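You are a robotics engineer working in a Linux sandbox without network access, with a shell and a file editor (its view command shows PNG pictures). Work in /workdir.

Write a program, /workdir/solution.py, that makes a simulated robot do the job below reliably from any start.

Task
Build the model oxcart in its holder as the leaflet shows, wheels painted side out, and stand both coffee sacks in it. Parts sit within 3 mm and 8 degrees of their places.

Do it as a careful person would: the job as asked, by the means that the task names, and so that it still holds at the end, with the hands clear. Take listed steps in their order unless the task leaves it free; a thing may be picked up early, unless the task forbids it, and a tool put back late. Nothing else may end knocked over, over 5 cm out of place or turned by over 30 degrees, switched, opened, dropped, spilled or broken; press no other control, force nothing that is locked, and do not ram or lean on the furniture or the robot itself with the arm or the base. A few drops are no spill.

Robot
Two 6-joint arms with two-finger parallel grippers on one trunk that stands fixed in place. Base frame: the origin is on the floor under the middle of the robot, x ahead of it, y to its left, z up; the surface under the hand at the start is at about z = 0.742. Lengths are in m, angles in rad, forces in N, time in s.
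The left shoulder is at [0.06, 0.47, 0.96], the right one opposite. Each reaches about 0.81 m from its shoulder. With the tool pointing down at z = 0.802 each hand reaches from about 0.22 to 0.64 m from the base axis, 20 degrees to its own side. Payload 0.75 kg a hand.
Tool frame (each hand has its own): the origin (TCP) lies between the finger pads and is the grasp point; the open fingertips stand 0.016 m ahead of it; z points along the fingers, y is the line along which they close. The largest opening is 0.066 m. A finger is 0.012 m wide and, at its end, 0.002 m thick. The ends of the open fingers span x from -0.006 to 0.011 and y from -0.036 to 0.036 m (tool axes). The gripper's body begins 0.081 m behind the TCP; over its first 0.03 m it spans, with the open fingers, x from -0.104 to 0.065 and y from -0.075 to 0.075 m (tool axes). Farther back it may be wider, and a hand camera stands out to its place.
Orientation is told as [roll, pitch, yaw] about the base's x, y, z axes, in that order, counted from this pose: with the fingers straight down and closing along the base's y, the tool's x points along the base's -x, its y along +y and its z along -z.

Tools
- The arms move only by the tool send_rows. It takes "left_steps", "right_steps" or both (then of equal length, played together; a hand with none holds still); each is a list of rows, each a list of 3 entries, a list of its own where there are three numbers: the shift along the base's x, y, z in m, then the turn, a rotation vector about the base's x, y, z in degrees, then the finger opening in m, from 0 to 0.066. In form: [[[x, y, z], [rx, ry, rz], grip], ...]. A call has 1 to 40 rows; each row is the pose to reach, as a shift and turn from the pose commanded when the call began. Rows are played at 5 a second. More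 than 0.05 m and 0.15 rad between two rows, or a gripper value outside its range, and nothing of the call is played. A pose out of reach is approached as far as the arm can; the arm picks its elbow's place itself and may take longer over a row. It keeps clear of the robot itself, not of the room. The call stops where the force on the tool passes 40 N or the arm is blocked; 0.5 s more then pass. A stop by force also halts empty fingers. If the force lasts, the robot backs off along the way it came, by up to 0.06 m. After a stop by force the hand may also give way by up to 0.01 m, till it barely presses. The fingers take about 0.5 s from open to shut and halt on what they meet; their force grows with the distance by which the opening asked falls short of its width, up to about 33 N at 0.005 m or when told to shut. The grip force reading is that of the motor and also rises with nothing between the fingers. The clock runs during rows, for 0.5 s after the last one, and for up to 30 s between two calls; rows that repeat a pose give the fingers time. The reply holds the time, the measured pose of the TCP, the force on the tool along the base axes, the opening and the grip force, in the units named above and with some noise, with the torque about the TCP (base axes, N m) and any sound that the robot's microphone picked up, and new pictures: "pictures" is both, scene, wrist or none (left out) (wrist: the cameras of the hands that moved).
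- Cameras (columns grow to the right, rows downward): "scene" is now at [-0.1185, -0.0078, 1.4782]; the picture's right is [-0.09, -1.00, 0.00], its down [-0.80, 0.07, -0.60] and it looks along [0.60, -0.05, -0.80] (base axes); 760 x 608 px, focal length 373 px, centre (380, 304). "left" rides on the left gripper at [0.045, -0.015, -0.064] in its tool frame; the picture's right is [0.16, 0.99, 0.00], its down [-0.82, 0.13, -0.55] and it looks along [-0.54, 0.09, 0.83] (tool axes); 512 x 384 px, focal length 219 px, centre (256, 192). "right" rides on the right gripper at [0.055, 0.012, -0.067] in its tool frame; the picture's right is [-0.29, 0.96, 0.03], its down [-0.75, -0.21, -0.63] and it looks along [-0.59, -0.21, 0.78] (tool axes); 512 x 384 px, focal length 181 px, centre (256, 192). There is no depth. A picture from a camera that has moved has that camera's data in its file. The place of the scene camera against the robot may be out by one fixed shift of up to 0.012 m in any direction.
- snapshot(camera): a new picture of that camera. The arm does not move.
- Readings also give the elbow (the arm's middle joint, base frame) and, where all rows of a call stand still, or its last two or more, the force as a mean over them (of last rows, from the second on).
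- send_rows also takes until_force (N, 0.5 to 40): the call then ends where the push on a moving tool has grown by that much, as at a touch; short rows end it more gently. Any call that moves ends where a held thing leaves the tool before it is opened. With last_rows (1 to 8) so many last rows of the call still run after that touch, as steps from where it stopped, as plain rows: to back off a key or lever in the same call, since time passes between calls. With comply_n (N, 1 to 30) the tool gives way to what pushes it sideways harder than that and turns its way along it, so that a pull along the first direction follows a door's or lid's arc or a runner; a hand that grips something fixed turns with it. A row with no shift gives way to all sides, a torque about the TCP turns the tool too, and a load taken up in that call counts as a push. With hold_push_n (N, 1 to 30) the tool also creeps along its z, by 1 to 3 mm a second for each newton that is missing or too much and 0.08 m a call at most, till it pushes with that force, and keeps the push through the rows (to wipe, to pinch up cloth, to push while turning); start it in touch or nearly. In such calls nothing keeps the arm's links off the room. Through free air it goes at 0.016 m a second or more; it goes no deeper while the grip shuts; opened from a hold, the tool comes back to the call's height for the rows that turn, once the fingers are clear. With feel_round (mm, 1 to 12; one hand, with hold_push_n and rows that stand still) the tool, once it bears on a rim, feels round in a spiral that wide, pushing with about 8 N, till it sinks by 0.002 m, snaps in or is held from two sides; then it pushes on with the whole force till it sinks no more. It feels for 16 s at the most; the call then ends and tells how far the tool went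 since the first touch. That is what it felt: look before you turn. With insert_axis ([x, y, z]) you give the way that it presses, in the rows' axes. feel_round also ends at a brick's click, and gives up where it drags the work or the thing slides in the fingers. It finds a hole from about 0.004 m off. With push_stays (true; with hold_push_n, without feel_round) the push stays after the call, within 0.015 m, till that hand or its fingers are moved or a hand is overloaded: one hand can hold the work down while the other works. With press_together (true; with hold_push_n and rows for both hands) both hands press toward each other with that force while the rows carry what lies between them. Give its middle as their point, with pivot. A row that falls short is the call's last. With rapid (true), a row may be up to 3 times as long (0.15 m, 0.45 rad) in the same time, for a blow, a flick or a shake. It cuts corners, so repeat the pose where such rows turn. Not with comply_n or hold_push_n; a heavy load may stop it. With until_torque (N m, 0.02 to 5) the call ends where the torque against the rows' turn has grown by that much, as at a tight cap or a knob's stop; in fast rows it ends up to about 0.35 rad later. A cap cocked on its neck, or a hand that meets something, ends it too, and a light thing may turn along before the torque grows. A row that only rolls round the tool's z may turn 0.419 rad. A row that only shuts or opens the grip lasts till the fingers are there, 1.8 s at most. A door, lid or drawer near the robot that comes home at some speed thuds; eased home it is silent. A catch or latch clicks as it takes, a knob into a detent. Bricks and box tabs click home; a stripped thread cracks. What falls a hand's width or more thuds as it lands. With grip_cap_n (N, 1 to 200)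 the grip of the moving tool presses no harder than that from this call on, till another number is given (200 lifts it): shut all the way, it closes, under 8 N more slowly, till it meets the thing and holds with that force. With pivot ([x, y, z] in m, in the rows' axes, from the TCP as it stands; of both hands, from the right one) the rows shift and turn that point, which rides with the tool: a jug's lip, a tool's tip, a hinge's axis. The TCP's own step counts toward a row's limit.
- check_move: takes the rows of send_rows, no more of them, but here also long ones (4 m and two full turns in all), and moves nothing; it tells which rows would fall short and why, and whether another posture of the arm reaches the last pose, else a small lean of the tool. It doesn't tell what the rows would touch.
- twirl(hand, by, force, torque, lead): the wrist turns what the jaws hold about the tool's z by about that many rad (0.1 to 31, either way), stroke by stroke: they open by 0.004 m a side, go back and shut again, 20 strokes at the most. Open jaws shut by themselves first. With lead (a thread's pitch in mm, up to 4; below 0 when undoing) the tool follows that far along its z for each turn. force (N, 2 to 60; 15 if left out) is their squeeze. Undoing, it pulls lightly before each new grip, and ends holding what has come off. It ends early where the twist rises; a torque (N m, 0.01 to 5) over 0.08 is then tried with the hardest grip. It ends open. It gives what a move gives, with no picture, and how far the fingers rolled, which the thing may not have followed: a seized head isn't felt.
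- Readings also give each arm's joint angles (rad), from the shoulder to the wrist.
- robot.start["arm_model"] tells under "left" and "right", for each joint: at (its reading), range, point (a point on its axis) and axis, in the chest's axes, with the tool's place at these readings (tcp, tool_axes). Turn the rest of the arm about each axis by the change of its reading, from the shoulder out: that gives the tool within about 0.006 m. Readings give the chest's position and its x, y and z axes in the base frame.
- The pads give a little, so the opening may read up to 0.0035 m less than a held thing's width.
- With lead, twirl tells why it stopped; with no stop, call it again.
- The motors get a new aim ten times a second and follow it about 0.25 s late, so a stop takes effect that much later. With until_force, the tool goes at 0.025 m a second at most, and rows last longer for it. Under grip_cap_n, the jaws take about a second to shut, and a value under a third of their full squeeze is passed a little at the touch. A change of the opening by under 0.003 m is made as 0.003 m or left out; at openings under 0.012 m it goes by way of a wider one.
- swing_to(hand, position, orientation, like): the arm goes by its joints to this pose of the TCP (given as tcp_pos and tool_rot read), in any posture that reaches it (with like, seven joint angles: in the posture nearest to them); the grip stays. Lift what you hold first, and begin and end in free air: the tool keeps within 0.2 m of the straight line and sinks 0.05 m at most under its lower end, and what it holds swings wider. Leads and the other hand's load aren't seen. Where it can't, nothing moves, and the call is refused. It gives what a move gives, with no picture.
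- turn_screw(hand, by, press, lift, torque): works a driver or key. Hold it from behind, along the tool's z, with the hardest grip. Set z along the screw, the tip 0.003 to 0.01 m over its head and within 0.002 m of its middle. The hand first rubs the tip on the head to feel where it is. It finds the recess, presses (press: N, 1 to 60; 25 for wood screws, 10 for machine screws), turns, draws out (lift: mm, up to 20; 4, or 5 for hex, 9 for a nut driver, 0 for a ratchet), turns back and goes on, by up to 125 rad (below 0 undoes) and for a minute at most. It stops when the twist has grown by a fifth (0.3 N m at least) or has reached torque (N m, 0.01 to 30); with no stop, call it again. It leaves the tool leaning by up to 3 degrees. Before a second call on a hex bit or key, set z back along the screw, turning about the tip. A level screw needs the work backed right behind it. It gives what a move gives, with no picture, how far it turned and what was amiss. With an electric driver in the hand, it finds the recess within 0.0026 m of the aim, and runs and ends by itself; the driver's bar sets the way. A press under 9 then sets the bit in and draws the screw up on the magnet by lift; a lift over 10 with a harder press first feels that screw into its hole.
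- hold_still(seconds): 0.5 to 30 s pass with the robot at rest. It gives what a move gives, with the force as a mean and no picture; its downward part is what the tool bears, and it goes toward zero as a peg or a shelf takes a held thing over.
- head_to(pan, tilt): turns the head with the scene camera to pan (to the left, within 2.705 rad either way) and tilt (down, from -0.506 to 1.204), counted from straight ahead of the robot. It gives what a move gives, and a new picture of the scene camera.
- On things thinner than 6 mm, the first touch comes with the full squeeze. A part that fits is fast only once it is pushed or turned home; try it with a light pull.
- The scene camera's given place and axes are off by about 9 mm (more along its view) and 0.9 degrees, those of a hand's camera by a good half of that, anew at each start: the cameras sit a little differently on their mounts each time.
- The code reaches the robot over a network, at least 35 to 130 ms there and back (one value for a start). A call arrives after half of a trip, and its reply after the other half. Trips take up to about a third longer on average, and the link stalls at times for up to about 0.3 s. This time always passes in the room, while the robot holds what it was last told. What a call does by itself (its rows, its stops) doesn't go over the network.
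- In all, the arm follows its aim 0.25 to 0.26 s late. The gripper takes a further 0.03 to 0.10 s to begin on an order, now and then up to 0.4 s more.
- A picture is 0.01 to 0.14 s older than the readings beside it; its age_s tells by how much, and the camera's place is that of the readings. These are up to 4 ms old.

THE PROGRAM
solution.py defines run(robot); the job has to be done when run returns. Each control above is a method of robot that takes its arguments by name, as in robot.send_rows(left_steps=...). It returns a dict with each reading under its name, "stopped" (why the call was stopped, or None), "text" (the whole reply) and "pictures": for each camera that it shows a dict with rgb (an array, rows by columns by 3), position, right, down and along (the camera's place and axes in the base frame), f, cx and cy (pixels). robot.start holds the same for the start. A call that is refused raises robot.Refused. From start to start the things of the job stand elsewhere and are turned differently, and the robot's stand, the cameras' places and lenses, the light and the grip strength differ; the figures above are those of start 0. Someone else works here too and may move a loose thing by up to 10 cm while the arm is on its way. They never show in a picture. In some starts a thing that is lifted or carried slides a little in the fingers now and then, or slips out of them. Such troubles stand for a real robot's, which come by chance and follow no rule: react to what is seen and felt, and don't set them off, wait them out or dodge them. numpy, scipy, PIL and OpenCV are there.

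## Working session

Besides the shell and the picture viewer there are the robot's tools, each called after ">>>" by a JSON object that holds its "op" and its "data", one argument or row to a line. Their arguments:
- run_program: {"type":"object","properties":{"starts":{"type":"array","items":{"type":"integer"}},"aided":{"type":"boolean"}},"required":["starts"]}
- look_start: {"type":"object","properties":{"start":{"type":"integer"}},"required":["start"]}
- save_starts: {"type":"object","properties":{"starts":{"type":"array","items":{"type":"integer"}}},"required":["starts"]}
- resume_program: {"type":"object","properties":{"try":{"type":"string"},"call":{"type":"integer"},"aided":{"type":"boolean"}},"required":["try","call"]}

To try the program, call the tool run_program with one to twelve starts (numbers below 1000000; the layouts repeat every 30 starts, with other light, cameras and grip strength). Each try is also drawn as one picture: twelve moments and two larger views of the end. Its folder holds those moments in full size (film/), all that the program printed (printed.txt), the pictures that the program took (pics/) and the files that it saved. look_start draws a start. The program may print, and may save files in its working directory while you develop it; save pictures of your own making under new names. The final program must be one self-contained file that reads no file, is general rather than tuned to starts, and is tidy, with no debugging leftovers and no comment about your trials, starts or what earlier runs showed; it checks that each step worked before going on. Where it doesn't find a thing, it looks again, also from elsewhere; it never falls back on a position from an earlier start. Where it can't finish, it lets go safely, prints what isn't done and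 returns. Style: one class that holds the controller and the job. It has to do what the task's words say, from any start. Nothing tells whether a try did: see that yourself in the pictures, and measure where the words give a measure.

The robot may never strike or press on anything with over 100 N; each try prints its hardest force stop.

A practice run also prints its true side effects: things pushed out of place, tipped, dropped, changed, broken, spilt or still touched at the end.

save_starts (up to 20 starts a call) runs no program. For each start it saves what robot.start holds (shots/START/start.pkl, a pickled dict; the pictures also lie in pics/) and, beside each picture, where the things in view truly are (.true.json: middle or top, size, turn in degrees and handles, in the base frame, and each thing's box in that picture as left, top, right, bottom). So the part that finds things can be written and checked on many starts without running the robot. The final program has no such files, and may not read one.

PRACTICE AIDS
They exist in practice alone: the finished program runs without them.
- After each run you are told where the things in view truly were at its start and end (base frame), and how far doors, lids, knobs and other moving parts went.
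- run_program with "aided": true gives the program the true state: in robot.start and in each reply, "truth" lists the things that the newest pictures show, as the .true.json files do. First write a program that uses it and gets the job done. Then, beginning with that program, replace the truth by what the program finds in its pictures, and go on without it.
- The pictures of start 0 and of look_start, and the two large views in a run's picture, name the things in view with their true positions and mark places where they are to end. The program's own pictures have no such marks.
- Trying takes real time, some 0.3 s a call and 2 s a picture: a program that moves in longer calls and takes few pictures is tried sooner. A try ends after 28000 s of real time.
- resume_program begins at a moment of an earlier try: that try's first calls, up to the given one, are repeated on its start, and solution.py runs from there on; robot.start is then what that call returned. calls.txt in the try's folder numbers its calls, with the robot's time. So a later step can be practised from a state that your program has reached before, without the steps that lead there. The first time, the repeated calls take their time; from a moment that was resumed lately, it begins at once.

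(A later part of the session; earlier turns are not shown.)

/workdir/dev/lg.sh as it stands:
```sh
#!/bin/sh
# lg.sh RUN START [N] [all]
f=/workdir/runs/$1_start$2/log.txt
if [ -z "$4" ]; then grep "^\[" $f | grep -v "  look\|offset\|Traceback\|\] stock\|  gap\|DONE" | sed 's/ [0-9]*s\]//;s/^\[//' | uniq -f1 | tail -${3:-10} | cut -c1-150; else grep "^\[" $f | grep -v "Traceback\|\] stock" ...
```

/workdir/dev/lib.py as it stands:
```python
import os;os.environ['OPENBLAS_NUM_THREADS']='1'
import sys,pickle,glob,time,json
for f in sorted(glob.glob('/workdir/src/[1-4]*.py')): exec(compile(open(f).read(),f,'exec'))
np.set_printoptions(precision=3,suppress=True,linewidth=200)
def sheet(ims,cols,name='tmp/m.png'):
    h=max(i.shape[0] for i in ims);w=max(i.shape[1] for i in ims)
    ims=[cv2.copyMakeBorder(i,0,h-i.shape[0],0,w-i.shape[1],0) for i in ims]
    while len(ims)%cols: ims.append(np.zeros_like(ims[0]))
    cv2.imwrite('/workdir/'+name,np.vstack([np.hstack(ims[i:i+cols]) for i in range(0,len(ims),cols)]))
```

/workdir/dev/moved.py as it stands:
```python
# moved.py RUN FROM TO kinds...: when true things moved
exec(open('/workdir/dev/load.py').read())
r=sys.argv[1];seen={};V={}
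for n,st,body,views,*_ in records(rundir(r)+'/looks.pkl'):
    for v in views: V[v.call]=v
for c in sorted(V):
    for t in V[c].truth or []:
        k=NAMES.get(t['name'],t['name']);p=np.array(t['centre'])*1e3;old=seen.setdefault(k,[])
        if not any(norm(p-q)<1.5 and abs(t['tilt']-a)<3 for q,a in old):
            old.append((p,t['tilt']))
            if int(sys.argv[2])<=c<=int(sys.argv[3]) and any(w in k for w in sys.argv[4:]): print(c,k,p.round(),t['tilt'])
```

```bash
cd /workdir && dev/lg.sh 026 88 545 575 | cut -c1-200; echo; dev/lg.sh 026 88 625 700 | cut -c1-200; cat src/45_job.py
```

```text
545 look post 0.88/0.34 lP271:0.6 lC158:0.9 rP167:0.7 rC45:0.7 d [-0.2 0.1 0.1 -0.1 -0.3 0.1] w [0.3 0.1 -0.2]
545 offset [5.4 0.2 0.5]
545 offset [5.4 0.2 0.5]
546 offset [0.2 0.9 0.3]
546 offset [0.2 0.9 0.3]
548 look post 0.96/0.38 lP246:0.7 lC153:0.9 rP142:0.7 rC41:0.6 d [-0.8 -0.1 0.3 -0.0 0.3 0.0] w [-0.2 0.4 0.7]
548 offset [0.9 0.9 0.1]
553 offset [1.0 0.9 0.1]
553 offset [1.0 0.9 0.1]
553 look post 0.95/0.39 rP183:0.7 rC92:0.7 lP303:0.7 lC151:0.9 d [-0.2 1.0 -0.4 0.3 -0.0 -0.1] w [-0.2 1.0 -0.4]
553 offset [0.7 0.4 0.2]
553 DONE post
553 PLAN 8 post  pL-66!16>fL-66 [676.9 24.7 774.0]
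557 look post 1.10/0.55 lP205:0.8 lC23:0.8 d [4.6 -3.4 1.2 0.2 -0.1 16.1] w [4.6 -3.4 1.2]
557 TROUBLE out of reach
557 TROUBLE no way to bring the post
557 TROUBLE no way to bring the post
557 FAILED post
572 SEEK post True ([676.3 25.8 774.4] [-0.0 0.0 1.0]) [(0.78 2266) (0.39 2373) (0.38 2119) (0.39 2148) (0.39 2029)]
572 PLAN 8 post  pL55>hR56>fR55 [632.9 169.3 774.4]

626 look post 0.79/0.32 lP137:0.4 lC219:0.7 rP107:0.7 rC101:0.8 d [0.1 0.1 -0.1 -0.1 -0.0 -0.1] w [0.0 -0.2 -0.0]
626 offset [0.7 0.1 0.3]
631 offset [0.8 0.2 0.3]
631 offset [0.8 0.2 0.3]
631 look post 1.03/0.46 lP136:0.6 lC220:0.7 rP124:0.9 rC121:0.8 d [0.0 -0.1 0.1 0.0 0.1 0.0] w [0.0 -0.1 0.1]
631 offset [0.1 0.3 0.6]
631 DONE post
631 PLAN 9 post  pL-67!13>hR79>fR77 [676.3 25.8 774.4]
635 look post 1.11/0.54 lP205:0.8 lC25:0.8 d [5.8 -3.8 0.9 0.1 0.3 16.3] w [5.8 -3.8 0.9]
635 TROUBLE out of reach
636 TROUBLE no way to bring the post
636 TROUBLE no way to bring the post
636 FAILED post
651 SEEK post True ([676.8 26.0 774.0] [-0.0 0.0 1.0]) [(0.84 2040) (0.5 1642) (0.52 1981) (0.5 1969) (0.47 1804)]
651 PLAN 9 post  pL-67!13>hR18>fR77 [676.8 26.0 774.0]
655 look post 1.11/0.56 lP204:0.8 lC26:0.9 d [4.9 -5.2 1.4 -0.0 0.4 16.3] w [4.9 -5.2 1.4]
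655 TROUBLE out of reach
655 TROUBLE no way to bring the post
655 TROUBLE no way to bring the post
655 FAILED post
669 SEEK post True ([676.4 25.4 774.3] [-0.0 0.0 1.0]) [(0.86 2076) (0.5 2079) (0.54 1979) (0.45 1939) (0.44 1815)]
669 PLAN 9 post  pL-66!14>hR35>fR77 [676.4 25.4 774.3]
674 look post 1.10/0.55 lP206:0.8 lC25:0.7 d [6.1 -3.6 1.1 0.0 0.2 16.6] w [6.1 -3.6 1.1]
674 TROUBLE out of reach
675 TROUBLE no way to bring the post
675 TROUBLE no way to bring the post
675 FAILED post
689 SEEK post True ([676.1 25.4 774.2] [-0.0 0.0 1.0]) [(0.87 2121) (0.45 2343) (0.54 1885) (0.26 1521) (0.44 2073)]
689 PLAN 9 post  pL-66!13>hR-43>fR77 [676.1 25.4 774.2]
693 look post 0.90/0.33 lP324:0.6 lC27:0.9 d [-0.9 -0.5 0.3 -0.0 0.4 0.5] w [-0.9 -0.5 0.3]
695 look post 1.06/0.47 lP203:0.8 lC27:0.9 lP219:0.7 lC0:0.0 d [7.2 -4.4 1.6 -0.1 -0.2 16.6] w [7.2 -4.4 1.6]
695 TROUBLE out of reach
696 TROUBLE no way to bring the post
696 TROUBLE no way to bring the post

# ---------------------------------------------------------------- the job's data

# Where each hand looks at first: x and y in mm (no y: along the cart), heading from the arm's own and lean
# of the view in degrees, distance in mm, and wrist roll in degrees.
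SURVEY = [(-40, None, 0, 30, 300, 0), (-20, None, 35, 50, 200, -40), (10, None, 60, 60, 220, -120),
          (-30, None, 0, 65, 200, -160), (-120, None, -30, 45, 180, -90), (330, 170, 0, 15, 260, -30),
          (330, 400, 0, 20, 260, 0), (380, 330, 70, 50, 280, 0),
          (590, 400, 0, 20, 260, 0), (620, 170, 0, 15, 260, 30),
          (90, None, -50, 35, 200, 60), (20, None, -45, 65, 220, 130), (0, None, 0, 20, 170, 20)]


# How each thing can lie: its turn, and the angle about the vertical after which it looks the same.
UPRIGHT, ON_SIDE, UPSIDE_DOWN = np.eye(3), rx(QUARTER), rx(np.pi)
LIES = {"block": [(UPRIGHT, 360)], "rack": [(UPRIGHT, 360)], "wheel": [(UPRIGHT, 1), (UPSIDE_DOWN, 1)],
        "collar": [(UPRIGHT, 1), (ON_SIDE, 180)], "pin": [(ON_SIDE, 360)], "post": [(ON_SIDE, 360)],
        "side board": [(ON_SIDE, 360)], "end board": [(ON_SIDE, 360)], "sack": [(UPRIGHT, 1), (ON_SIDE, 360)],
        "yoke": [(UPRIGHT, 180), (ON_SIDE, 360), (UPSIDE_DOWN, 180)]}
# Into how many equal poses each part can be turned about its own z.
SYMMETRY = {"wheel": 24, "collar": 24, "pin": 24, "sack": 24, "post": 1, "side board": 2, "end board": 2, "yoke": 2}
# The turns about its core by which a part's pose is easily mistaken.
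MISTAKES = {"wheel": [rz(k * 5.6 * DEG) for k in (1, 2, 3)], "pin": [UPSIDE_DOWN]}
X, Y, Z = np.eye(3)


def fan(point, closing, toward, widest, width, room=99, cost=0.0):
    """Grips round a point, tilted from one direction; room is how far the fingertips may pass the point."""
    grips = []
    for angle, sign in itertools.product(np.arange(-widest, widest + 1, 11) * DEG, (1, -1)):
        z = turn(closing * angle) @ toward
        axes = np.c_[np.cross(sign * closing, z), sign * closing, z]
        bite = min(4.5, (room - 4.85 * abs(np.sin(angle))) / max(np.cos(angle), 0.1))
        grips.append((point, pose(axes, -axes @ [3.5 * MM, 0, (16.8 - bite) * MM]), width, cost + 0.3 * angle ** 2))
    return grips


def board_grips(half):
    return [*(fan((u * half, 0, 47 - 11 * u * u), Y, -Z, 88, 4.8, cost=abs(u)) for u in (-0.55, 0, 0.55)),
            *(fan((k * (half - 9), 0, 16), Y, -k * X, 44, 4.8, cost=1) for k in (1, -1)),
            *(fan((0, k * 2.4, 28.1), Z, -k * Y, 33, 56.3, 4.6, 2) for k in (1, -1)),
            *(fan((0, -k * (0.52 * pitch - 2.4), 28.1), rx(k * pitch * DEG) @ Z, rx(k * pitch * DEG) @ Y * -k, 0, 56.3,
                  cost=2 + pitch / 5) for k in (1, -1) for pitch in (6, 11, 17))]


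GRIPS = {kind: [np.array(column) for column in zip(*sum(fans, []))] for kind, fans in {
    "wheel": [fan((0, 0, 15), Y, -Z, 55, 25.8, 6.2), fan((44, 0, 3.85), Z, -X, 66, 7.7, cost=2)],
    "collar": [fan((0, 0, 5), Y, -Z, 55, 21.8, 4.3), fan((0, 0, 4.1), Y, -X, 44, 21.8, cost=2)],
    "pin": [fan((0, 0, 6), X, -Y, 55, 11.4, 5), fan((0, 0, 8), X, -Z, 22, 11.4), fan((0, 0, -2.9), Z, -Y, 55, 33.8, 5, 4),
            *(fan((0, 0, 6), ry(k * skew * DEG) @ X, -Y, 55, width, 5, skew / 8)
              for skew, width in ((15, 14), (30, 15.5), (45, 16.5), (60, 18)) for k in (1, -1))],
    "post": [*(fan((0, 0, z), closing, -Z, widest, 15.8, cost=cost)
               for z, widest, cost in ((42, 88, 0), (14, 110, 0.5)) for closing in (X, Y)),
             *(fan((0, 0, 42), unit(X + k * Y), -Z, 77, 22.3, cost=5) for k in (1, -1)),
             *(fan((0, 0, 42), rz(skew * DEG) @ Y, rz(skew * DEG) @ ry(66 * DEG) @ -Z, 22, 19.3, cost=8)
               for side in range(0, 360, 90) for skew in (side - 15, side + 15))],
    "side board": board_grips(55.2), "end board": board_grips(33.2),
    "yoke": [*(fan((x, 0, 14), Y, -Z, 66, 15.4, cost=abs(x) / 60) for x in (-57, -27, 27, 57)),
             *(fan((x, 0, 15), rz(k * skew * DEG) @ Y, -Z, 55, width, cost=skew / 6)
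               for x in (-30, 30) for skew, width in ((20, 20), (45, 32)) for k in (1, -1)),
             *(fan((x, 0, 14), Y, Z, 44, 15.4, cost=2) for x in (-35, 35)),
             *(fan((x, 0, 15.2), Z, k * Y, 44, 12.5, 6.5, 2) for x in (-35, 35) for k in (1, -1))],
    "sack": [fan((0, 0, 65), Y, -Z, 55, 20), fan((0, 0, 35), Y, -Z, 110, 43.2, cost=1)],
}.items()}


def goal(kind, place, rotation, depth, way=Z, tip=0.0, drops=(0,), guides=(), locks=(), leeway=4.5, swept=()):
    """Where a part belongs on the cart, from which way and over what depth it goes in.

    tip is the z of its leading end, drops are heights from which it may slide home by itself, and leeway is how
    far off it may be let go. guides and locks are the numbers of the earlier goals whose parts it enters or
    holds fast. From the height catch on it stays in by itself. swept are the bodies that it pushes along on its way.
    """
    return Record(kind=kind, place=np.array(place, float), rotation=rotation, depth=depth, way=way, tip=tip * Z, drops=drops,
                  guides=guides, locks=guides + locks, leeway=leeway, swept=swept, catch=max(depth / 2, drops[-1] + 3))


REGRIPS = 3
SLIDES = (0, 12, 24, 34, 42)
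LEAFLET = [
    *(goal("wheel", (0, k * 54.6, AXLE_Z), rx(-k * QUARTER), 49.5, k * Y) for k in (1, -1)),
    *(goal("collar", (0, k * 79.1, AXLE_Z), rx(-k * QUARTER), 25.0, k * Y, locks=(n,)) for n, k in enumerate((1, -1))),
    *(goal("pin", (0, k * AXLE_HOLE, -19.9), UPRIGHT, 19.8, tip=-19.8, drops=(4,), locks=(n, n + 2)) for n, k in enumerate((1, -1))),
    *(goal("post", (*SOCKETS[k], 0), rz(k * QUARTER), 11.8, tip=-11.8) for k in (2, 1, 3, 0)),
    *(goal("side board", (0, k * 38.05, 0), UPRIGHT, 55.6, drops=SLIDES, guides=g) for k, g in ((1, (6, 8)), (-1, (7, 9)))),
    *(goal("end board", (k * 60.1, 0, 0), rz(QUARTER), 55.6, drops=SLIDES, guides=g) for k, g in ((1, (6, 7)), (-1, (8, 9)))),
    goal("yoke", (POLE_HOLE, 0, -20.9), rz(QUARTER), 6.9, leeway=1.0),
    goal("pin", (POLE_HOLE, 0, -5.3), UPRIGHT, 19.8, tip=-19.8, guides=(14,)),
    *(goal("sack", (k * 26, 0, 0), UPRIGHT, 58, drops=(0, 8), leeway=1.4) for k in (1, -1)),
]
```

```bash
cd /workdir && python dev/moved.py 026_88 150 175 block | tail -20; cat dev/load.py | head -80; cat dev/why.py
```

```text
# offline: a builder restored from a survey
exec(open('/workdir/dev/lib.py').read())
exec(compile(''.join(open(f).read() for f in sorted(glob.glob('/workdir/src/[5-8]*.py'))),'/workdir/tmp/cls.py','exec'))
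open('/workdir/tmp/cls.py','w').write(''.join(open(f).read() for f in sorted(glob.glob('/workdir/src/[5-8]*.py'))))
cv2.setNumThreads(1);np.set_printoptions(precision=2,legacy='1.25')
NAMES={'painted wheel':'wheel','axle collar':'collar','grooved post':'post','linchpin':'pin','ox yoke':'yoke','little coffee sack':'sack','post block':'block'}
def surveys():
    out={}
    for f in sorted(glob.glob('/workdir/runs/*/survey.pkl')): out[int(f.split('start')[1].split('/')[0])]=f
    return dict(sorted(out.items()))
def load(f,cls=None):
    if isinstance(f,int): f=surveys()[f]
    d=pickle.load(open(f,'rb'));b=(cls or OxcartBuilder)(Record(start=d['start']))
    b.cart=b.add_body('cart',np.eye(4));b.adopt(d['tuning']);b.leaflet=b.add_body('leaflet',d['leaflet']);T={}
    for i,v in enumerate(d['views']):
        v.stray={s:np.zeros(6) for s in MOUNT}
        b.register(v)
        for t in getattr(v,'truth',None) or d['start'].get('truth') or []: T[t['name'],tuple(t['centre'])]=t
    b.truth=list(T.values());return b,d['views']
def truth_of(b,kind,frame):
    c=apply(frame,SHAPES[kind].middle*b.mm);ts=[t for t in b.truth if NAMES.get(t['name'],t['name'])==kind]
    if not ts: return np.full(3,999.),0
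    t=min(ts,key=lambda t:norm(c-t['centre']));return (c-t['centre'])*1000,wrap(bearing(frame[:,0])-t['yaw']*DEG)/DEG
def draw(b,v,bodies=None,k=2,crop=None):
    im=cv2.resize(v.rgb[...,::-1],None,fx=k,fy=k,interpolation=cv2.INTER_CUBIC)
    for body in bodies or [x for x in b.bodies if x.known]:
        e=visible_edges(v,body.shape,inverse(v.eye)@b.solid(body)[1],b.sight(v,body).screens)
        for p in e.pixel: cv2.circle(im,tuple(np.rint((p+.5)*k-.5).astype(int)),0,(0,255,0),-1)
    return im
def stocked_load(n,cls=None):
    b,views=load(n,cls)
    for k,p in pickle.load(open(f'/workdir/tmp/stock{n}.pkl','rb'))[2:]: setattr(b,k,b.add_body(k,p))
    b.outline_table()
    if os.path.exists(f'/workdir/tmp/leaf{n}.pkl'): b.leaflet.pose,b.leaflet.size=pickle.load(open(f'/workdir/tmp/leaf{n}.pkl','rb'))
    return b,views
def closeup(b,v,bodies,size=400,half=None,plain=False):
    c=apply(inverse(v.eye),np.mean([apply(b.solid(x)[1],x.shape.middle) for x in bodies],axis=0));p=project(v,c)
    h=(half or bodies[0].shape.radius*1.3)*MM*v.f/c[2];k=size/(2*h);M=np.array([[k,0,-k*(p[0]-h)],[0,k,-k*(p[1]-h)]])
    im=cv2.warpAffine(v.rgb[...,::-1],M,(size,size),flags=cv2.INTER_CUBIC)
    for body in [] if plain else bodies:
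        e=visible_edges(v,body.shape,inverse(v.eye)@b.solid(body)[1],b.sight(v,body).screens)
        for q in e.pixel: cv2.circle(im,tuple(np.rint(M@np.r_[q,1]).astype(int)),1,(0,255,0),-1)
    return im
class Un(pickle.Unpickler):
    def persistent_load(s,k): return SHAPES[k]
def records(f):
    with open(f,'rb') as h:
        while True:
            try: yield Un(h).load()
            except EOFError: return
def revive(st,cls=None):
    b=object.__new__(cls or OxcartBuilder);vars(b).update(st)
    if not hasattr(b,'latest'): b.latest={s:Record(camera=s,f=200.,centre=np.array([256,192.]),stray={k:np.zeros(6) for k in MOUNT}) for s in SIDES}
    for v in b.latest.values():
        if not hasattr(v,'rgb'): v.rgb=np.zeros((384,512,3),np.uint8)
    for x in b.bodies:
        vars(x).setdefault('origin',None);vars(x).setdefault('setbacks',0);vars(x).setdefault('pressed',False)
    for x in b.bodies:
        for k in ('home','entered'):
            g=getattr(x,k)
            if g: setattr(x,k,[t for t in LEAFLET if t.kind==g.kind and np.allclose(t.place,g.place,atol=3)][0])
    return b
def rundir(r): return r if r.startswith('/') or r.startswith('tmp') else '/workdir/runs/'+r.replace('_','_start')
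def ckpt(r,call,cls=None):
    return revive([st for n,st in records(rundir(r)+'/ckpt.pkl') if n<=call][-1],cls)
def layout(n,cls=None):
    fs=sorted(f for f in glob.glob('/workdir/runs/*/stock.pkl') if int(f.split('start')[1].split('/')[0])%30==n and f>'/workdir/runs/019' and '019_start16' not in f)
    if fs: return revive(next(records(fs[-1]))[0],cls)
    b=stocked_load(n,cls)[0];del b.latest
    for x in b.bodies: x.stocked={'post':b.block,'side board':b.rack,'end board':b.rack}.get(x.kind)
    return revive(vars(b),cls)
def fatten(b,r,views):
    for v in views:
        v.rgb=np.ascontiguousarray(cv2.imread(rundir(r)+'/v/%d.png'%v.call));v.cache={};b.register(v)
    return views
def looked(r,call,cls=None):
    for n,st,body,views,doubt,guides in records(rundir(r)+'/looks.pkl'):
        if n>=call: break
    b=revive(st,cls);return b,body,fatten(b,r,views),doubt,guides
def topview(b,k=0.9,extra=()):
exec(open('/workdir/dev/load.py').read())
import time,collections
def why(b,x,t,aside=False):
    c=b.choices(x,t);o=c.fit
    cs=np.array([b.station(x,c.grips,o,i,b.scenery(x),t).cost+o.cost[i] for i in range(len(o.cost))])
    print(len(o.cost),np.isfinite(cs).sum(),[(SIDES[o.side[i]][0],int(o.grip[i]),round(cs[i],1)) for i in np.argsort(cs)[:6]])
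    N=collections.Counter();s0,m0=b.station,b.meeting
    def s(*a):
        r=s0(*a);N[r.action.__name__,bool(np.isfinite(r.cost))]+=1;return r
    def m(*a):
        r=m0(*a);N['meet',bool(np.isfinite(r.cost))]+=1;return r
    b.station,b.meeting=s,m;t0=time.time()
    try: b.plan(x,t,aside);print('ok')
    except Trouble as e: print(e)
    print(dict(N),round(time.time()-t0));del b.station,b.meeting
if __name__=='__main__':
    b=ckpt('025_53',177);x=[x for x in b.bodies if x.kind=='pin' and x.pose[0,3]>.6][0]
    s=b.plan_sweep(x,b.strokes_into_the_open(x)[0]);why(b,s.yoke,s.target)
    b=ckpt('025_58',101);x=[x for x in b.bodies if x.holder][0];print(x.pose,x.holder.gap);why(b,x,LEAFLET[2],True)
```

```bash
cd /workdir && cat dev/sl.py; python dev/sl.py 026_88 60 557 572 635 693 695; python dev/moved.py 026_88 550 700 post | tail; cat dev/moved.py
```

```text
# sl.py RUN_START half call...
exec(open('/workdir/dev/load.py').read())
show_looks(sys.argv[1],list(map(int,sys.argv[3:])),abs(float(sys.argv[2])),plain=float(sys.argv[2])<0)
586 post [624. 179. 832.] 0
590 post [ 274. -165.  879.] 45
614 post [454.  -2. 885.] 1
619 post [455.  -3. 877.] 0
622 post [456.  -3. 866.] 0
625 post [456.  -3. 860.] 0
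# moved.py RUN FROM TO kinds...: when true things moved
exec(open('/workdir/dev/load.py').read())
r=sys.argv[1];seen={};V={}
for n,st,body,views,*_ in records(rundir(r)+'/looks.pkl'):
    for v in views: V[v.call]=v
for c in sorted(V):
    for t in V[c].truth or []:
        k=NAMES.get(t['name'],t['name']);p=np.array(t['centre'])*1e3;old=seen.setdefault(k,[])
        if not any(norm(p-q)<1.5 and abs(t['tilt']-a)<3 for q,a in old):
            old.append((p,t['tilt']))
            if int(sys.argv[2])<=c<=int(sys.argv[3]) and any(w in k for w in sys.argv[4:]): print(c,k,p.round(),t['tilt'])
```

View /workdir/tmp/m.png

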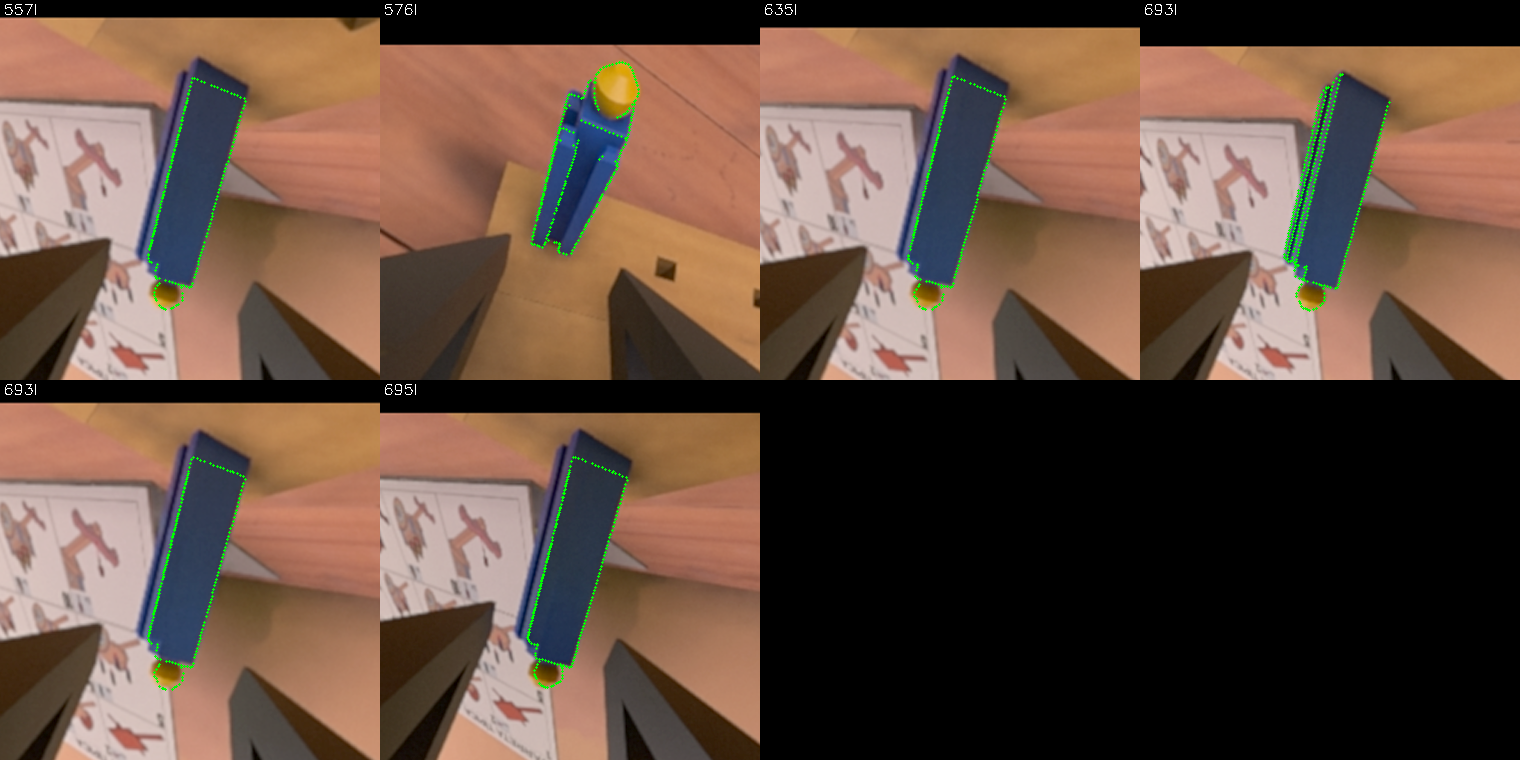

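```bash
cd /workdir && cat src/60_see.py
```

```text
    # ------------------------------------------------------------ seeing

    @staticmethod
    def stated_eye(picture):
        left, _, right = np.linalg.svd(np.array([picture["right"], picture["down"], picture["along"]]).T)
        return pose(left @ right, picture["position"])

    def eye(self, view, tuning, stray):
        """The camera's pose when it took the view."""
        if view.camera == "scene":
            return view.stated @ nudged(np.eye(4), tuning[MOUNT["scene"]] + stray)
        tool = links(view.camera, view.read[view.camera] + tuning[OFFSETS[view.camera]] + stray)[2]
        return tool @ self.arms[view.camera].mount @ nudged(np.eye(4), tuning[MOUNT[view.camera]])

    def snap(self, camera):
        picture = self.note(self.robot.snapshot(camera=camera))["pictures"][camera]
        view = Record(camera=camera, rgb=np.ascontiguousarray(picture["rgb"], np.uint8), f=float(picture["f"]),
                      centre=np.array([picture["cx"], picture["cy"]], np.float32) - 0.5, stated=self.stated_eye(picture),
                      cache={}, stray={"scene": np.zeros(6), **{side: arm.stray for side, arm in self.arms.items()}},
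                      read={side: arm.read for side, arm in self.arms.items()},
                      gap={side: arm.gap for side, arm in self.arms.items()})
        self.register(view)
        self.latest[camera] = view
        return view

    def register(self, view):
        """Notes in the view where its camera and the robot's parts were."""
        view.eye, view.robot = self.eye(view, self.tuning, view.stray[view.camera]), []
        for side in SIDES:
            solids = arm_solids(side, view.read[side] + self.tuning[OFFSETS[side]] + view.stray[side], view.gap[side])
            view.robot += solids[:2] if side == view.camera else solids

    def sight(self, view, body, margin=0.3):
        """A body in a view, with what may stand in front of it."""
        others = [(*self.solid(other), 0 if other.kind in ("wheel", *SEATS) else margin)
                  for other in self.bodies if other.known and other is not body]
        others += [(*solid, 0.8) for solid in view.robot]
        solids = [self.solid(body)] + others
        rays = np.array([apply(solid[1], solid[0].middle) for solid in solids]) - view.eye[:3, 3]
        radii = np.array([1.1 * MM * solid[0].radius for solid in solids]) + 0.005
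        cones = np.where(radii < norm(rays), np.arcsin(np.minimum(radii / norm(rays), 1)), np.pi)
        ahead = ((np.arccos(np.clip(unit(rays) @ unit(rays[0]), -1, 1)) < cones + cones[0])
                 & (norm(rays) - radii < norm(rays[0]) + radii[0]))
        return Record(view=view, body=body, shape=body.shape,
                      screens=[(shape, np.linalg.inv(matrix) @ view.eye, swell)
                               for shape, matrix, swell in itertools.compress(others, ahead[1:])])

    def showing(self, view, body):
        """How much of the body's outline is in sight, less where it all runs one way."""
        edges = visible_edges(view, body.shape, inverse(view.eye) @ self.solid(body)[1], self.sight(view, body).screens)
        return 2 * np.sqrt(abs(np.linalg.det(edges.normal.T @ edges.normal)))

    def fit(self, views, doubts, rounds=3):
        """Lays bodies on the views without changing anything yet; doubts pairs each with its spread."""
        bodies = [body for body, _ in doubts]
        sights = [self.sight(view, body) for view in views for body in bodies]
        postures = {id(view.stray[side]): view.stray[side] for view in views
                    for side in [view.camera] + [body.holder.side for body in bodies if body.holder]}

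        def unpack(values):
            twists = values.reshape(-1, 6)
            return ({key: stray + twist for (key, stray), twist in zip(postures.items(), twists)},
                    [self.displaced(body, twist) for body, twist in zip(bodies, twists[len(postures):])])

        def place_all(values):
            (strays, frames), placed = unpack(values), []
            for view in views:
                back = inverse(self.eye(view, self.tuning, strays[id(view.stray[view.camera])]))
                for body, frame in zip(bodies, frames):
                    if body.holder:
                        side = body.holder.side
                        joints = view.read[side] + self.tuning[OFFSETS[side]] + strays[id(view.stray[side])]
                        frame = links(side, joints)[2] @ frame
                    placed.append(back @ scaled(frame, self.tuning[SCALE]))
            return np.array(placed)

        spread = np.concatenate([STRAY] * len(postures) + [np.multiply(doubt, [MM] * 3 + [DEG] * 3) for _, doubt in doubts])
        values = fit_models(sights, place_all, np.zeros(len(spread)), np.diag(spread ** 2), rounds)[0]
        strays, frames = unpack(values)
        for sight, matrix in zip(sights, place_all(values)):
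            sight.placed = matrix
        results = []
        for body, frame in zip(bodies, frames):
            own = [sight for sight in sights if sight.body is body and sight.count >= 6]
            weights = np.sqrt([sight.count for sight in own])
            weights /= weights.sum() + 1e-6
            scores = np.array([sight.score for sight in own]) / PLAIN_EDGES.get(body.kind, 1)
            results.append(Record(frame=frame, strays=list(zip(postures.values(), strays.values())), own=own,
                                  sights=sights,  # DEV
                                  score=weights @ scores, count=sum(sight.count for sight in own),
                                  worst=scores[[sight.count >= 60 for sight in own]].min(initial=1),
                                  backing=weights @ [sight.edges.backing.mean() for sight in own]))
        return results

    def look(self, body, views, doubt, guides=()):
        """Corrects the poses of the body, its guides and the arms from the views; tells whether it shows there."""
        doubts = [(body, doubt)] + [(guide, SEATED) for guide in guides]
        results = self.fit(views, doubts + [(self.cart, FIXED)])[:-1]
        poor = [result.score < 0.8 for result in results]
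        if any(poor):
            wider = [(other, np.multiply(spread, 3 if bad else 1)) for (other, spread), bad in zip(doubts, poor)]
            wider = self.fit(views, wider + [(self.cart, FIXED)], 4)[:-1]
            if sum(new.backing - old.backing for new, old in zip(wider, results)) > 0.05:
                results = wider
        self.seen = results[0]  # DEV
        if body.kind == "post" and results[0].score > 0.3 and self.turn_post(body, results[0]):
            raise Trouble("the post's grooves lie otherwise")
        if results[0].score < SHOWS or body.holder and results[0].worst < 0.8 * SHOWS:
            return False
        for stray, value in results[0].strays:
            stray[:] = value
        for (other, _), result in zip(doubts, results):
            if result.score >= SHOWS:
                other.pose = result.frame
        for view in views:
            self.register(view)
        return True

    def displaced(self, body, twist):
        """The body's pose shifted, and turned about its core; a post's faces stay flat on the fingers."""
        core = shift(body.shape.core * self.mm)
        frame = nudged(body.pose @ core, twist)
        skew = wrap(bearing(frame[1]), QUARTER)
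        if body.holder and body.kind == "post" and abs(skew) < 15 * DEG:
            frame = frame @ pose(rz(skew))
        return frame @ inverse(core)

    def viewpoints(self, arm, target, heading, lean, distance, roll=None, avoid=(), margin=20, subjects=()):
        """Joint angles from which the hand's camera sees the target and the subjects about as wished, the best first."""
        lens = apply(arm.mount, self.tuning[MOUNT[arm.side]][:3])
        grid = np.array(list(itertools.product(np.arange(-6, 6) * 25 * DEG, np.arange(-3, 4) * 12 * DEG)))
        gazes = np.array([aim(heading + a, np.clip(lean + b, 0, 80 * DEG)) for a, b in grid])
        rolls = np.array([rz(k * np.pi / 6) @ ry(0.28) for k in range(12)])
        ranges = distance * np.array([1, 1.25, 1.6, 2.2])
        tools = np.zeros((len(gazes), len(rolls), len(ranges), 4, 4))
        tools[..., :3, :3] = (gazes[:, None] @ rolls)[:, :, None]
        eyes = target - gazes[:, None, None, :, 2] * ranges[:, None] + 0 * tools[..., :3, 3]
        tools[..., :3, 3] = eyes - tools[..., :3, :3] @ lens
        joints = joints_for(arm.side, tools)
        cost = (0.3 * strain(joints) + 8 * (1 - gazes[:, :, 2] @ aim(heading, lean)[:, 2])[:, None, None]
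                + 3 * np.log(ranges / distance))
        cost += np.nan_to_num(0.15 * np.abs(joints - self.joints(arm)).max(axis=-1) if roll is None
                              else 0.5 * np.abs(joints[..., 5] - roll))
        obstacles = self.obstacles(arm) + list(avoid)
        screens = self.scenery(self.cart, *subjects) + (list(avoid) or self.robot_solids(OTHER[arm.side]))
        for shape, matrix in screens:
            back = np.linalg.inv(matrix)
            if distance_to(shape, apply(back, [target]))[0] > 0:
                hidden = cast(shape, apply(back, target), apply(back, eyes[:, 0].reshape(-1, 3))) < 1
                cost += 5 * hidden.reshape(-1, 1, len(ranges))
        view, found = Record(**vars(self.latest[arm.side])), []
        view.gap = {side: other.gap for side, other in self.arms.items()}
        for index in np.argsort(cost, axis=None)[:400]:
            choice = joints.reshape(-1, 6)[index]
            if np.isfinite(choice).all() and self.arm_room(arm, choice, obstacles, margin + 1) >= margin:
                view.read = {side: choice - self.tuning[OFFSETS[side]] if other is arm else other.read
                             for side, other in self.arms.items()}
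                self.register(view)
                found.append((cost.flat[index] - sum(np.log(10 + self.showing(view, body)) for body in subjects), choice))
                if len(found) >= (50 if subjects else 11):
                    break
        if not found:
            raise Trouble("nowhere to look from")
        return [choice for _, choice in sorted(found, key=lambda entry: entry[0])[::10]]

    def peer(self, arm, point, turned, lean, distance, **wishes):
        """Brings a hand's camera to look at a point, turned from the arm's own heading by so many degrees."""
        heading = bearing(point - SHOULDERS[arm.side]) + turned * np.sign(SHOULDERS[arm.side][1]) * DEG
        if not arm.held and arm.grip < WIDE and self.arm_room(arm, self.joints(arm), self.obstacles(arm), 31) > 30:
            self.set_grip(arm, WIDE)
        self.travel(arm, *self.viewpoints(arm, point, heading, lean * DEG, distance, **wishes))

    def views_of(self, point, distance, subjects=()):
        """Pictures of a point from several sides, by each free hand that gets near it."""
        views = []
        for side, arm in self.arms.items():
            for wish in ((-50, 50), (0, 20), (50, 50)) if norm(point - SHOULDERS[side]) < 0.85 and not arm.held else ():
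                with contextlib.suppress(Trouble):
                    self.make_way(arm)
                    self.peer(arm, point, *self.rng.normal(wish, 7), distance, margin=35, subjects=subjects)
                    views.append(self.snap(side))
        return views or [self.snap("scene")]

    def tour(self, scatter=0.0):
        """Yields views of the cart and of the whole table, taken from above anything that may stand there."""
        unknown = (make_shape([(box((150, 950), 700, (0, 105)), "plain")], spacing=50), scaled(shift(self.table * UP)))
        for arm in self.arms.values():
            self.make_way(arm)
            side = np.sign(SHOULDERS[arm.side][1])
            for x, y, turned, lean, distance, roll in SURVEY:
                point = apply(self.cart.pose, [x * MM, 0, -0.03]) if y is None else np.array([x * MM, side * y * MM, self.table])
                with contextlib.suppress(Trouble):
                    self.peer(arm, self.rng.normal(point, [0.04 * scatter, 0.04 * scatter, 0]),
                              *self.rng.normal((turned, lean), (20 * scatter, 8 * scatter)), distance * MM,
                              roll=side * roll * DEG, avoid=[unknown], margin=30)
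                    yield self.snap(arm.side)
            self.park(arm)

    # ------------------------------------------------------------ calibrating

    @staticmethod
    def cart_frame(tuning):
        return pose(rz(tuning[CART][3]), tuning[CART][:3])

    def adopt(self, tuning):
        self.tuning = tuning
        self.cart.pose = self.cart_frame(tuning)
        self.table = self.cart.pose[2, 3] - BED_HEIGHT * self.mm

    def fit_mount(self, arm, views):
        """Finds where the camera sits on the hand from the fingers in its pictures, and returns the doubt."""
        sights = [Record(view=view, shape=SHAPES["finger tip"], screens=(), matrix=matrix)
                  for view in views for _, matrix in fingers_at(np.eye(4), view.gap[arm.side])]

        def place_all(values):
            return np.array([inverse(arm.mount @ nudged(np.eye(4), values)) @ sight.matrix for sight in sights])

        results = []
        for place in itertools.product((-7, 0, 7), (-7, 0, 7), (-12, 0, 12)):
            found = fit_models(sights, place_all, np.r_[place, 0, 0, 0] * MM, np.diag([3, 3, 5, 6, 6, 6]) ** 2 * 1e-6, 4)
            results.append((np.mean([darkness(sight) for sight in sights]), found))
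        self.tuning[MOUNT[arm.side]], doubt = max(results, key=lambda result: result[0])[1]
        return doubt + np.diag([0.3, 0.3, 0.3, 2, 2, 2]) ** 2 * 1e-6

    def learn_from(self, view, doubt):
        """Corrects the tuning from the cart in one view, and returns the doubt that is left."""
        self.register(view)
        sight = self.sight(view, self.cart, 4)

        def place_all(values):
            return (inverse(self.eye(view, values, values[35:])) @ scaled(self.cart_frame(values), values[SCALE]))[None]

        joint = np.diag(np.r_[np.zeros(35), STRAY ** 2])
        joint[:35, :35] = doubt
        values, joint = fit_models([sight], place_all, np.r_[self.tuning, np.zeros(6)], joint, 4)
        view.score = sight.score
        if sight.count < 60 or sight.score < 0.6:
            return doubt
        self.adopt(values[:35])
        return joint[:35, :35]

    def find_leaflet(self, view, yaws):
        """Finds the place and size of the leaflet, which stands in the arms' way."""
        def place_all(values):
            return (inverse(view.eye) @ scaled(pose(rz(values[2]), [*values[:2], self.table]), values[3]))[None]

        self.register(view)
        leaflet, results = self.add_body("leaflet"), []
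        for frame in self.search(self.chart([view]), leaflet.shape, yaws):
            leaflet.pose = frame
            sight, values = self.sight(view, leaflet), np.r_[frame[:2, 3], bearing(frame[:, 0]), 1]
            for doubt in (1, 0.4):
                values, _ = fit_models([sight], place_all, values, np.diag([0.015, 0.015, 0.04, 0.04]) ** 2 * doubt ** 2)
            results.append((sight.score * sight.count, values))
        x, y, yaw, leaflet.size = max(results, key=lambda result: result[0])[1]
        leaflet.pose, leaflet.known = pose(rz(yaw), [x, y, self.table]), True
        return leaflet

    def calibrate(self):
        """Finds the cart, and with it the model's size and the errors of the joints and cameras."""
        scene = self.snap("scene")
        chart, yaws = self.chart([scene]), [rz(angle * DEG) for angle in range(-40, 41, 4)]
        self.cart = self.add_body("cart", self.search(chart, SHAPES["cart"], yaws)[0])
        self.tuning[CART] = np.r_[self.cart.pose[:3, 3], bearing(self.cart.pose[:, 0])]
        first = np.diag(np.r_[50, 20, 20, 8, 50, 6, 6, 12, 12, 12, 12, [0] * 12, [20, 6, 6, 40, 15, 40] * 2] * 1e-3) ** 2
        fingers = {side: [] for side in SIDES}
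        for side, arm in self.arms.items():
            for opening in (0.025, WIDE):
                self.set_grip(arm, opening)
                fingers[side].append(self.snap(side))
            first[MOUNT[side], MOUNT[side]] = self.fit_mount(arm, fingers[side])
        doubt, views = self.learn_from(scene, first), [scene]
        leaflet, first_eye = self.find_leaflet(scene, yaws), scene.eye
        for view in self.tour():
            views.append(view)
            doubt = self.learn_from(view, doubt)
        doubt = first / 4
        for side, arm in self.arms.items():
            fingers[side][-1].rgb = np.uint8(np.mean([view.rgb for view in views if view.camera == side], axis=0))
            doubt[MOUNT[side], MOUNT[side]] = self.fit_mount(arm, fingers[side]) / 4
        for view in sorted(views, key=lambda view: -view.score):
            doubt = self.learn_from(view, doubt)
        leaflet.pose = self.eye(scene, self.tuning, 0) @ inverse(first_eye) @ leaflet.pose
        for view in views:
            self.register(view)
        return views
```

```bash
cd /workdir && cat src/65_find.py; sed -n 80,200p dev/load.py; cat dev/t_job.py; cat dev/mk.sh
```

```text
    # ------------------------------------------------------------ finding things

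    def chart(self, views, centre=(0, 0, 0), radius=2.0, ceiling=0.03):
        """The spots close below a ceiling on which things may lie, and how sharply each view shows them."""
        cells = np.array(list(itertools.product(range(48, 280), range(-215, 215))))
        cells = cells[norm(cells * 0.003 - centre[:2]) < radius]
        spots = np.c_[cells * 0.003, np.full(len(cells), self.table)]
        scenery = self.scenery()
        if scenery:
            fall = free_way(scenery, spots + ceiling * UP, spots)
            kept = (fall > 0) & (fall * ceiling < 0.031)
            cells, spots = cells[kept], (spots + np.outer(1 - fall, ceiling * UP))[kept]
        sharp = np.zeros((len(views), len(spots)), np.float32)
        for view, row in zip(views, sharp):
            seen = apply(inverse(view.eye), spots + 0.007 * UP)
            shown = np.flatnonzero((seen[:, 2] > 0.05) & in_frame(view, project(view, seen), 8))
            shown = shown[free_way(scenery + view.robot, view.eye[:3, 3], spots[shown] + 0.007 * UP) == 1]
            row[shown] = view.f * MM / norm(seen[shown])
        return Record(views=views, cells=cells, spots=spots, sharp=sharp)

    def resting(self, shape, rotation, spot):
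        """The pose of a shape that lies with its core over a spot."""
        offset = -rotation @ shape.core
        offset[2] = -(shape.corners @ rotation[2]).min()
        return pose(rotation, spot + offset * self.mm)

    def is_vacant(self, shape, frame):
        inner = scaled(frame, self.tuning[SCALE]) @ shift(shape.core) * [0.7, 0.7, 0.7, 1] @ shift(-shape.core)
        return clearance([(shape, inner)], self.scenery(), 0) > -1

    def search(self, chart, shape, rotations, count=8):
        """The poses on the chart at which the shape matches the views best."""
        stride = 1 if shape.radius < 25 else 2
        keep = (chart.cells % stride == 0).all(axis=1)
        spots, weight = chart.spots[keep], np.minimum(chart.sharp[:, keep], 1)
        weight *= (-chart.sharp[:, keep]).argsort(axis=0).argsort(axis=0) < 6
        if shape.solids[0][1] in ("red", "yellow"):
            height = apply(self.resting(shape, rotations[0], np.zeros(3)), shape.core * self.mm)
            tint = np.zeros(len(spots))
            for view, row in zip(chart.views, weight):
                pixels = (project(view, apply(inverse(view.eye), spots[row > 0] + height)) / 2).astype(int)
                paints = paint_map(view, 2, PAINTS.index(shape.solids[0][1]))
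                tint[row > 0] += row[row > 0] * paints[tuple(np.clip(pixels[:, ::-1], 0, np.array(paints.shape) - 1).T)]
            weight *= tint > 38 * weight.sum(axis=0)
        spots, weight = spots[weight.any(axis=0)], weight[:, weight.any(axis=0)]
        ratings = np.zeros((len(rotations), len(spots)))
        tiles = spots[:, :2] // (0.1 if len(chart.views) > 1 else 0.2) @ [1, 100]
        for tile in np.unique(tiles):
            index = np.flatnonzero(tiles == tile)
            middle = spots[index].mean(axis=0)
            for rotation, rating in zip(rotations, ratings):
                matrix = scaled(self.resting(shape, rotation, middle), self.tuning[SCALE])
                sums = np.zeros((2, len(index)))
                for view, row in zip(chart.views, weight[:, index]):
                    if row.any():
                        step = int(np.clip(round(2.2 * stride * view.f * MM / norm(view.eye[:3, 3] - middle)), 1, 5))
                        offsets = (spots[index[row > 0]] - middle) @ view.eye[:3, :3]
                        sums[:, row > 0] += row[row > 0] * slide_over(view, shape, inverse(view.eye) @ matrix, offsets, step)
                rating[index] = sums[0] / (sums[1] + 0.3)
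        found = []
        while len(found) < count and ratings.size and ratings.max() > 0.03:
            which, spot = np.unravel_index(ratings.argmax(), ratings.shape)
            frame = self.resting(shape, rotations[which], spots[spot])
            vacant = self.is_vacant(shape, frame)
            if vacant:
                found.append(frame)
                self.rated = getattr(self, 'rated', []) + [ratings.max()]  # DEV
            ratings[:, norm(spots - spots[spot]) < (np.clip(0.6 * shape.radius, 12, 30) if vacant else 7) * MM] = 0
        return found

    def best_views(self, views, body):
        return sorted(views, key=lambda view: self.showing(view, body))[-8:]

    def examine(self, body, views, doubt):
        """The best fit of a body near its pose to the views that show it best."""
        views, first, core, results = self.best_views(views, body), body.pose, shift(body.shape.core * self.mm), []
        for rotation in [UPRIGHT] + MISTAKES.get(body.kind, []):
            body.pose = first @ core @ pose(rotation) @ inverse(core)
            results += self.fit(views, [(body, doubt)])
        body.pose = first
        return max(results, key=lambda result: result.score + result.backing + 0.12 * (result is results[0]))

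    def turn_post(self, post, result):
        """Turns the post's pose by quarter turns till its grooves lie where all views so far show them."""
        post.signs = post.signs + sum(groove_signs(sight) for sight in result.own)
        striped = (post.signs[0] - 0.15 * post.signs[1]) / (post.signs[1] + 0.3)
        quarters = np.argmax(striped + np.roll(striped, -1))
        post.pose, post.signs = post.pose @ pose(rz(quarters * QUARTER)), np.roll(post.signs, -quarters, axis=1)
        return quarters

    def locate(self, bodies, charts, views, lies):
        """Looks for bodies of one kind on the charts; a doubtful find only tells where to look next."""
        body = bodies[0]
        shape = ROUGH.get(body.kind, body.shape)
        if body.kind in SEATS:
            shape = make_shape(shape.solids + [(points + part.seat, paint) for part in self.carried(body)
                                               for points, paint in ROUGH.get(part.kind, part.shape).solids])
        rotations = [rz(angle * DEG) @ rotation for rotation, period in lies
                     for angle in np.arange(0, period, min(22.5, 500 / shape.radius))]
        results = []
        self.rated = []  # DEV
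        for frame in (frame for chart in charts for frame in self.search(chart, shape, rotations, 3 + 2 * len(bodies))):
            trial = Record(**{**vars(body), "pose": frame, "shape": shape if body.kind in SEATS else body.shape})
            results.append(self.examine(trial, views, (3, 3, 1, 0.3, 0.3, 250 / shape.radius)))
        self.tried = results  # DEV
        for result in results:
            result.doubt = 1.5 / np.sqrt(result.count + 1)
            result.sure = result.score > 0.55 + result.doubt
        missing = list(bodies)
        for result in sorted(results, key=lambda result: result.doubt - result.backing - result.sure):
            if missing and result.score > 0.45 and self.is_vacant(body.shape, result.frame):
                found = missing.pop(0)
                found.pose, found.known = result.frame, result.sure

    def find_stock(self, stand, views):
        """Finds the parts that a stand holds."""
        parts = self.carried(stand) if stand.known else []
        for part in parts:
            part.pose, part.known, part.signs = stand.pose @ shift(np.array(part.seat) * self.mm), True, 0
        for part in parts:
            for _ in range(2):
                result = self.examine(part, views, (1, 1, 0.5, 1, 1, 3))
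                part.pose = result.frame
                if part.kind != "post" or not self.turn_post(part, result):
                    break
            part.score = result.score  # DEV
            if result.score < 0.3:
                part.stocked, part.known = None, False

    def seek(self, body):
        """Looks for a body: where it was, round about, then all over the table and closely at what is most like it."""
        sought = body.stocked or body
        for other in [sought] + self.carried(sought):
            other.known = False
        for far in (False, True, False):
            far = far or sought.pose is None
            centre, radius = (np.zeros(3), 2.0) if far else (self.middle(sought), 0.16)
            views = list(self.tour(1.0)) if far else self.views_of(centre, 0.2, [sought])
            if not far and sought.kind not in SEATS:
                result = self.examine(sought, views, LET_GO)
                if result.score > 0.7:
                    sought.pose = result.frame
                    sought.known = self.look(sought, views, LET_GO)
            if not sought.known:
                sought.entered, sought.signs = None, 0
                self.locate([sought], [self.chart(views, centre, radius, ceiling) for ceiling in (0.03, 0.1)], views, LIES[sought.kind])
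            if sought.known:
                self.find_stock(sought, views)
                break
        if not body.known:
            raise Trouble(f"the {body.kind} is lost")

    def take_stock(self, views):
        """Finds the stands with their parts, then the loose parts."""
        for kind, seats in SEATS.items():
            stand = self.add_body(kind)
            for name, seat in seats:
                part = self.add_body(name)
                part.stocked, part.seat = stand, seat
            for some in (views[:1], views):
                if not stand.known:
                    self.locate([stand], [self.chart(some)], views, LIES[kind])
            self.find_stock(stand, views)
        for group in ({"wheel": 2, "yoke": 1, "sack": 2}, {"collar": 2, "pin": 3}):
            chart = self.chart(views)
            for kind, count in group.items():
                self.locate([self.add_body(kind) for _ in range(count)], [chart], views, LIES[kind][:1])
        self.outline_table()

    def outline_table(self):
        """Notes the part of the table that is sure to be there: that between the things on it."""
        feet = np.vstack([apply(matrix, shape.corners) for shape, matrix in self.scenery()])
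        self.tabletop = ConvexHull(feet[feet[:, 2] < self.table + 0.01, :2]).equations
def topview(b,k=0.9,extra=()):
    im=np.full((int(700*k),int(1000*k),3),255,np.uint8)
    P=lambda p:np.int32(np.c_[(0.5-p[:,1])*1e3*k,(0.8-p[:,0])*1e3*k])
    for sh,m in sorted(b.scenery(),key=lambda s:s[0] is SHAPES['cart']):
        for pts,paint in sh.solids:
            h=cv2.convexHull(P(apply(m,pts)));c=COLOURS[paint][::-1]
            cv2.polylines(im,[h],True,c,1) if sh.radius>85 else cv2.fillPoly(im,[h],c)
    for sh,m in extra:
        for pts,paint in sh.solids: cv2.polylines(im,[cv2.convexHull(P(apply(m,pts)))],True,(0,200,0),1)
    for s in SHOULDERS.values(): cv2.circle(im,tuple(P(s[None])[0]),int(600*k),(200,200,200),1)
    return im
def show_looks(r,calls,half=None,size=380,cols=4,last=2,refit=True,plain=False):
    ims=[]
    for c in calls:
        b,body,views,doubt,guides=looked(r,c)
        if refit:
            try: b.look(body,views,doubt,guides)
            except Trouble: pass
        for v in views[-last:]:
            c0=apply(inverse(v.eye),b.middle(body));p=project(v,c0);h=(half or body.shape.radius*1.5)*MM*v.f/max(c0[2],.03);k=size/(2*h);M=np.array([[k,0,-k*(p[0]-h)],[0,k,-k*(p[1]-h)]])
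            im=cv2.warpAffine(v.rgb[...,::-1],M,(size,size),flags=cv2.INTER_CUBIC);im=np.uint8(255*(im/255)**.7)
            for x,col in [] if plain else [(body,(0,255,0)),(b.cart,(255,255,0))]+[(g,(255,0,255)) for g in guides]:
                for q in visible_edges(v,x.shape,inverse(v.eye)@b.solid(x)[1],b.sight(v,x).screens).pixel: cv2.circle(im,tuple(np.rint(M@np.r_[q,1]).astype(int)),1,col,-1)
            cv2.putText(im,f'{v.call}{v.camera[0]}',(3,14),0,.5,(255,255,255));ims.append(im)
    ims+=[0*ims[0]]*(-len(ims)%cols);cv2.imwrite('/workdir/tmp/m.png',np.vstack([np.hstack(ims[i:i+cols]) for i in range(0,len(ims),cols)]))
def test(b):
    global LIMIT,UNTIL
    LIMIT,UNTIL=14,6000
    b.work()
#!/bin/sh
cd /workdir
if [ -z "$1" ]; then cat src/*.py > solution.py; else cat src/*.py dev/debug.py dev/t_$1.py > solution.py; fi
python -c "import ast;ast.parse(open('solution.py').read())"
```

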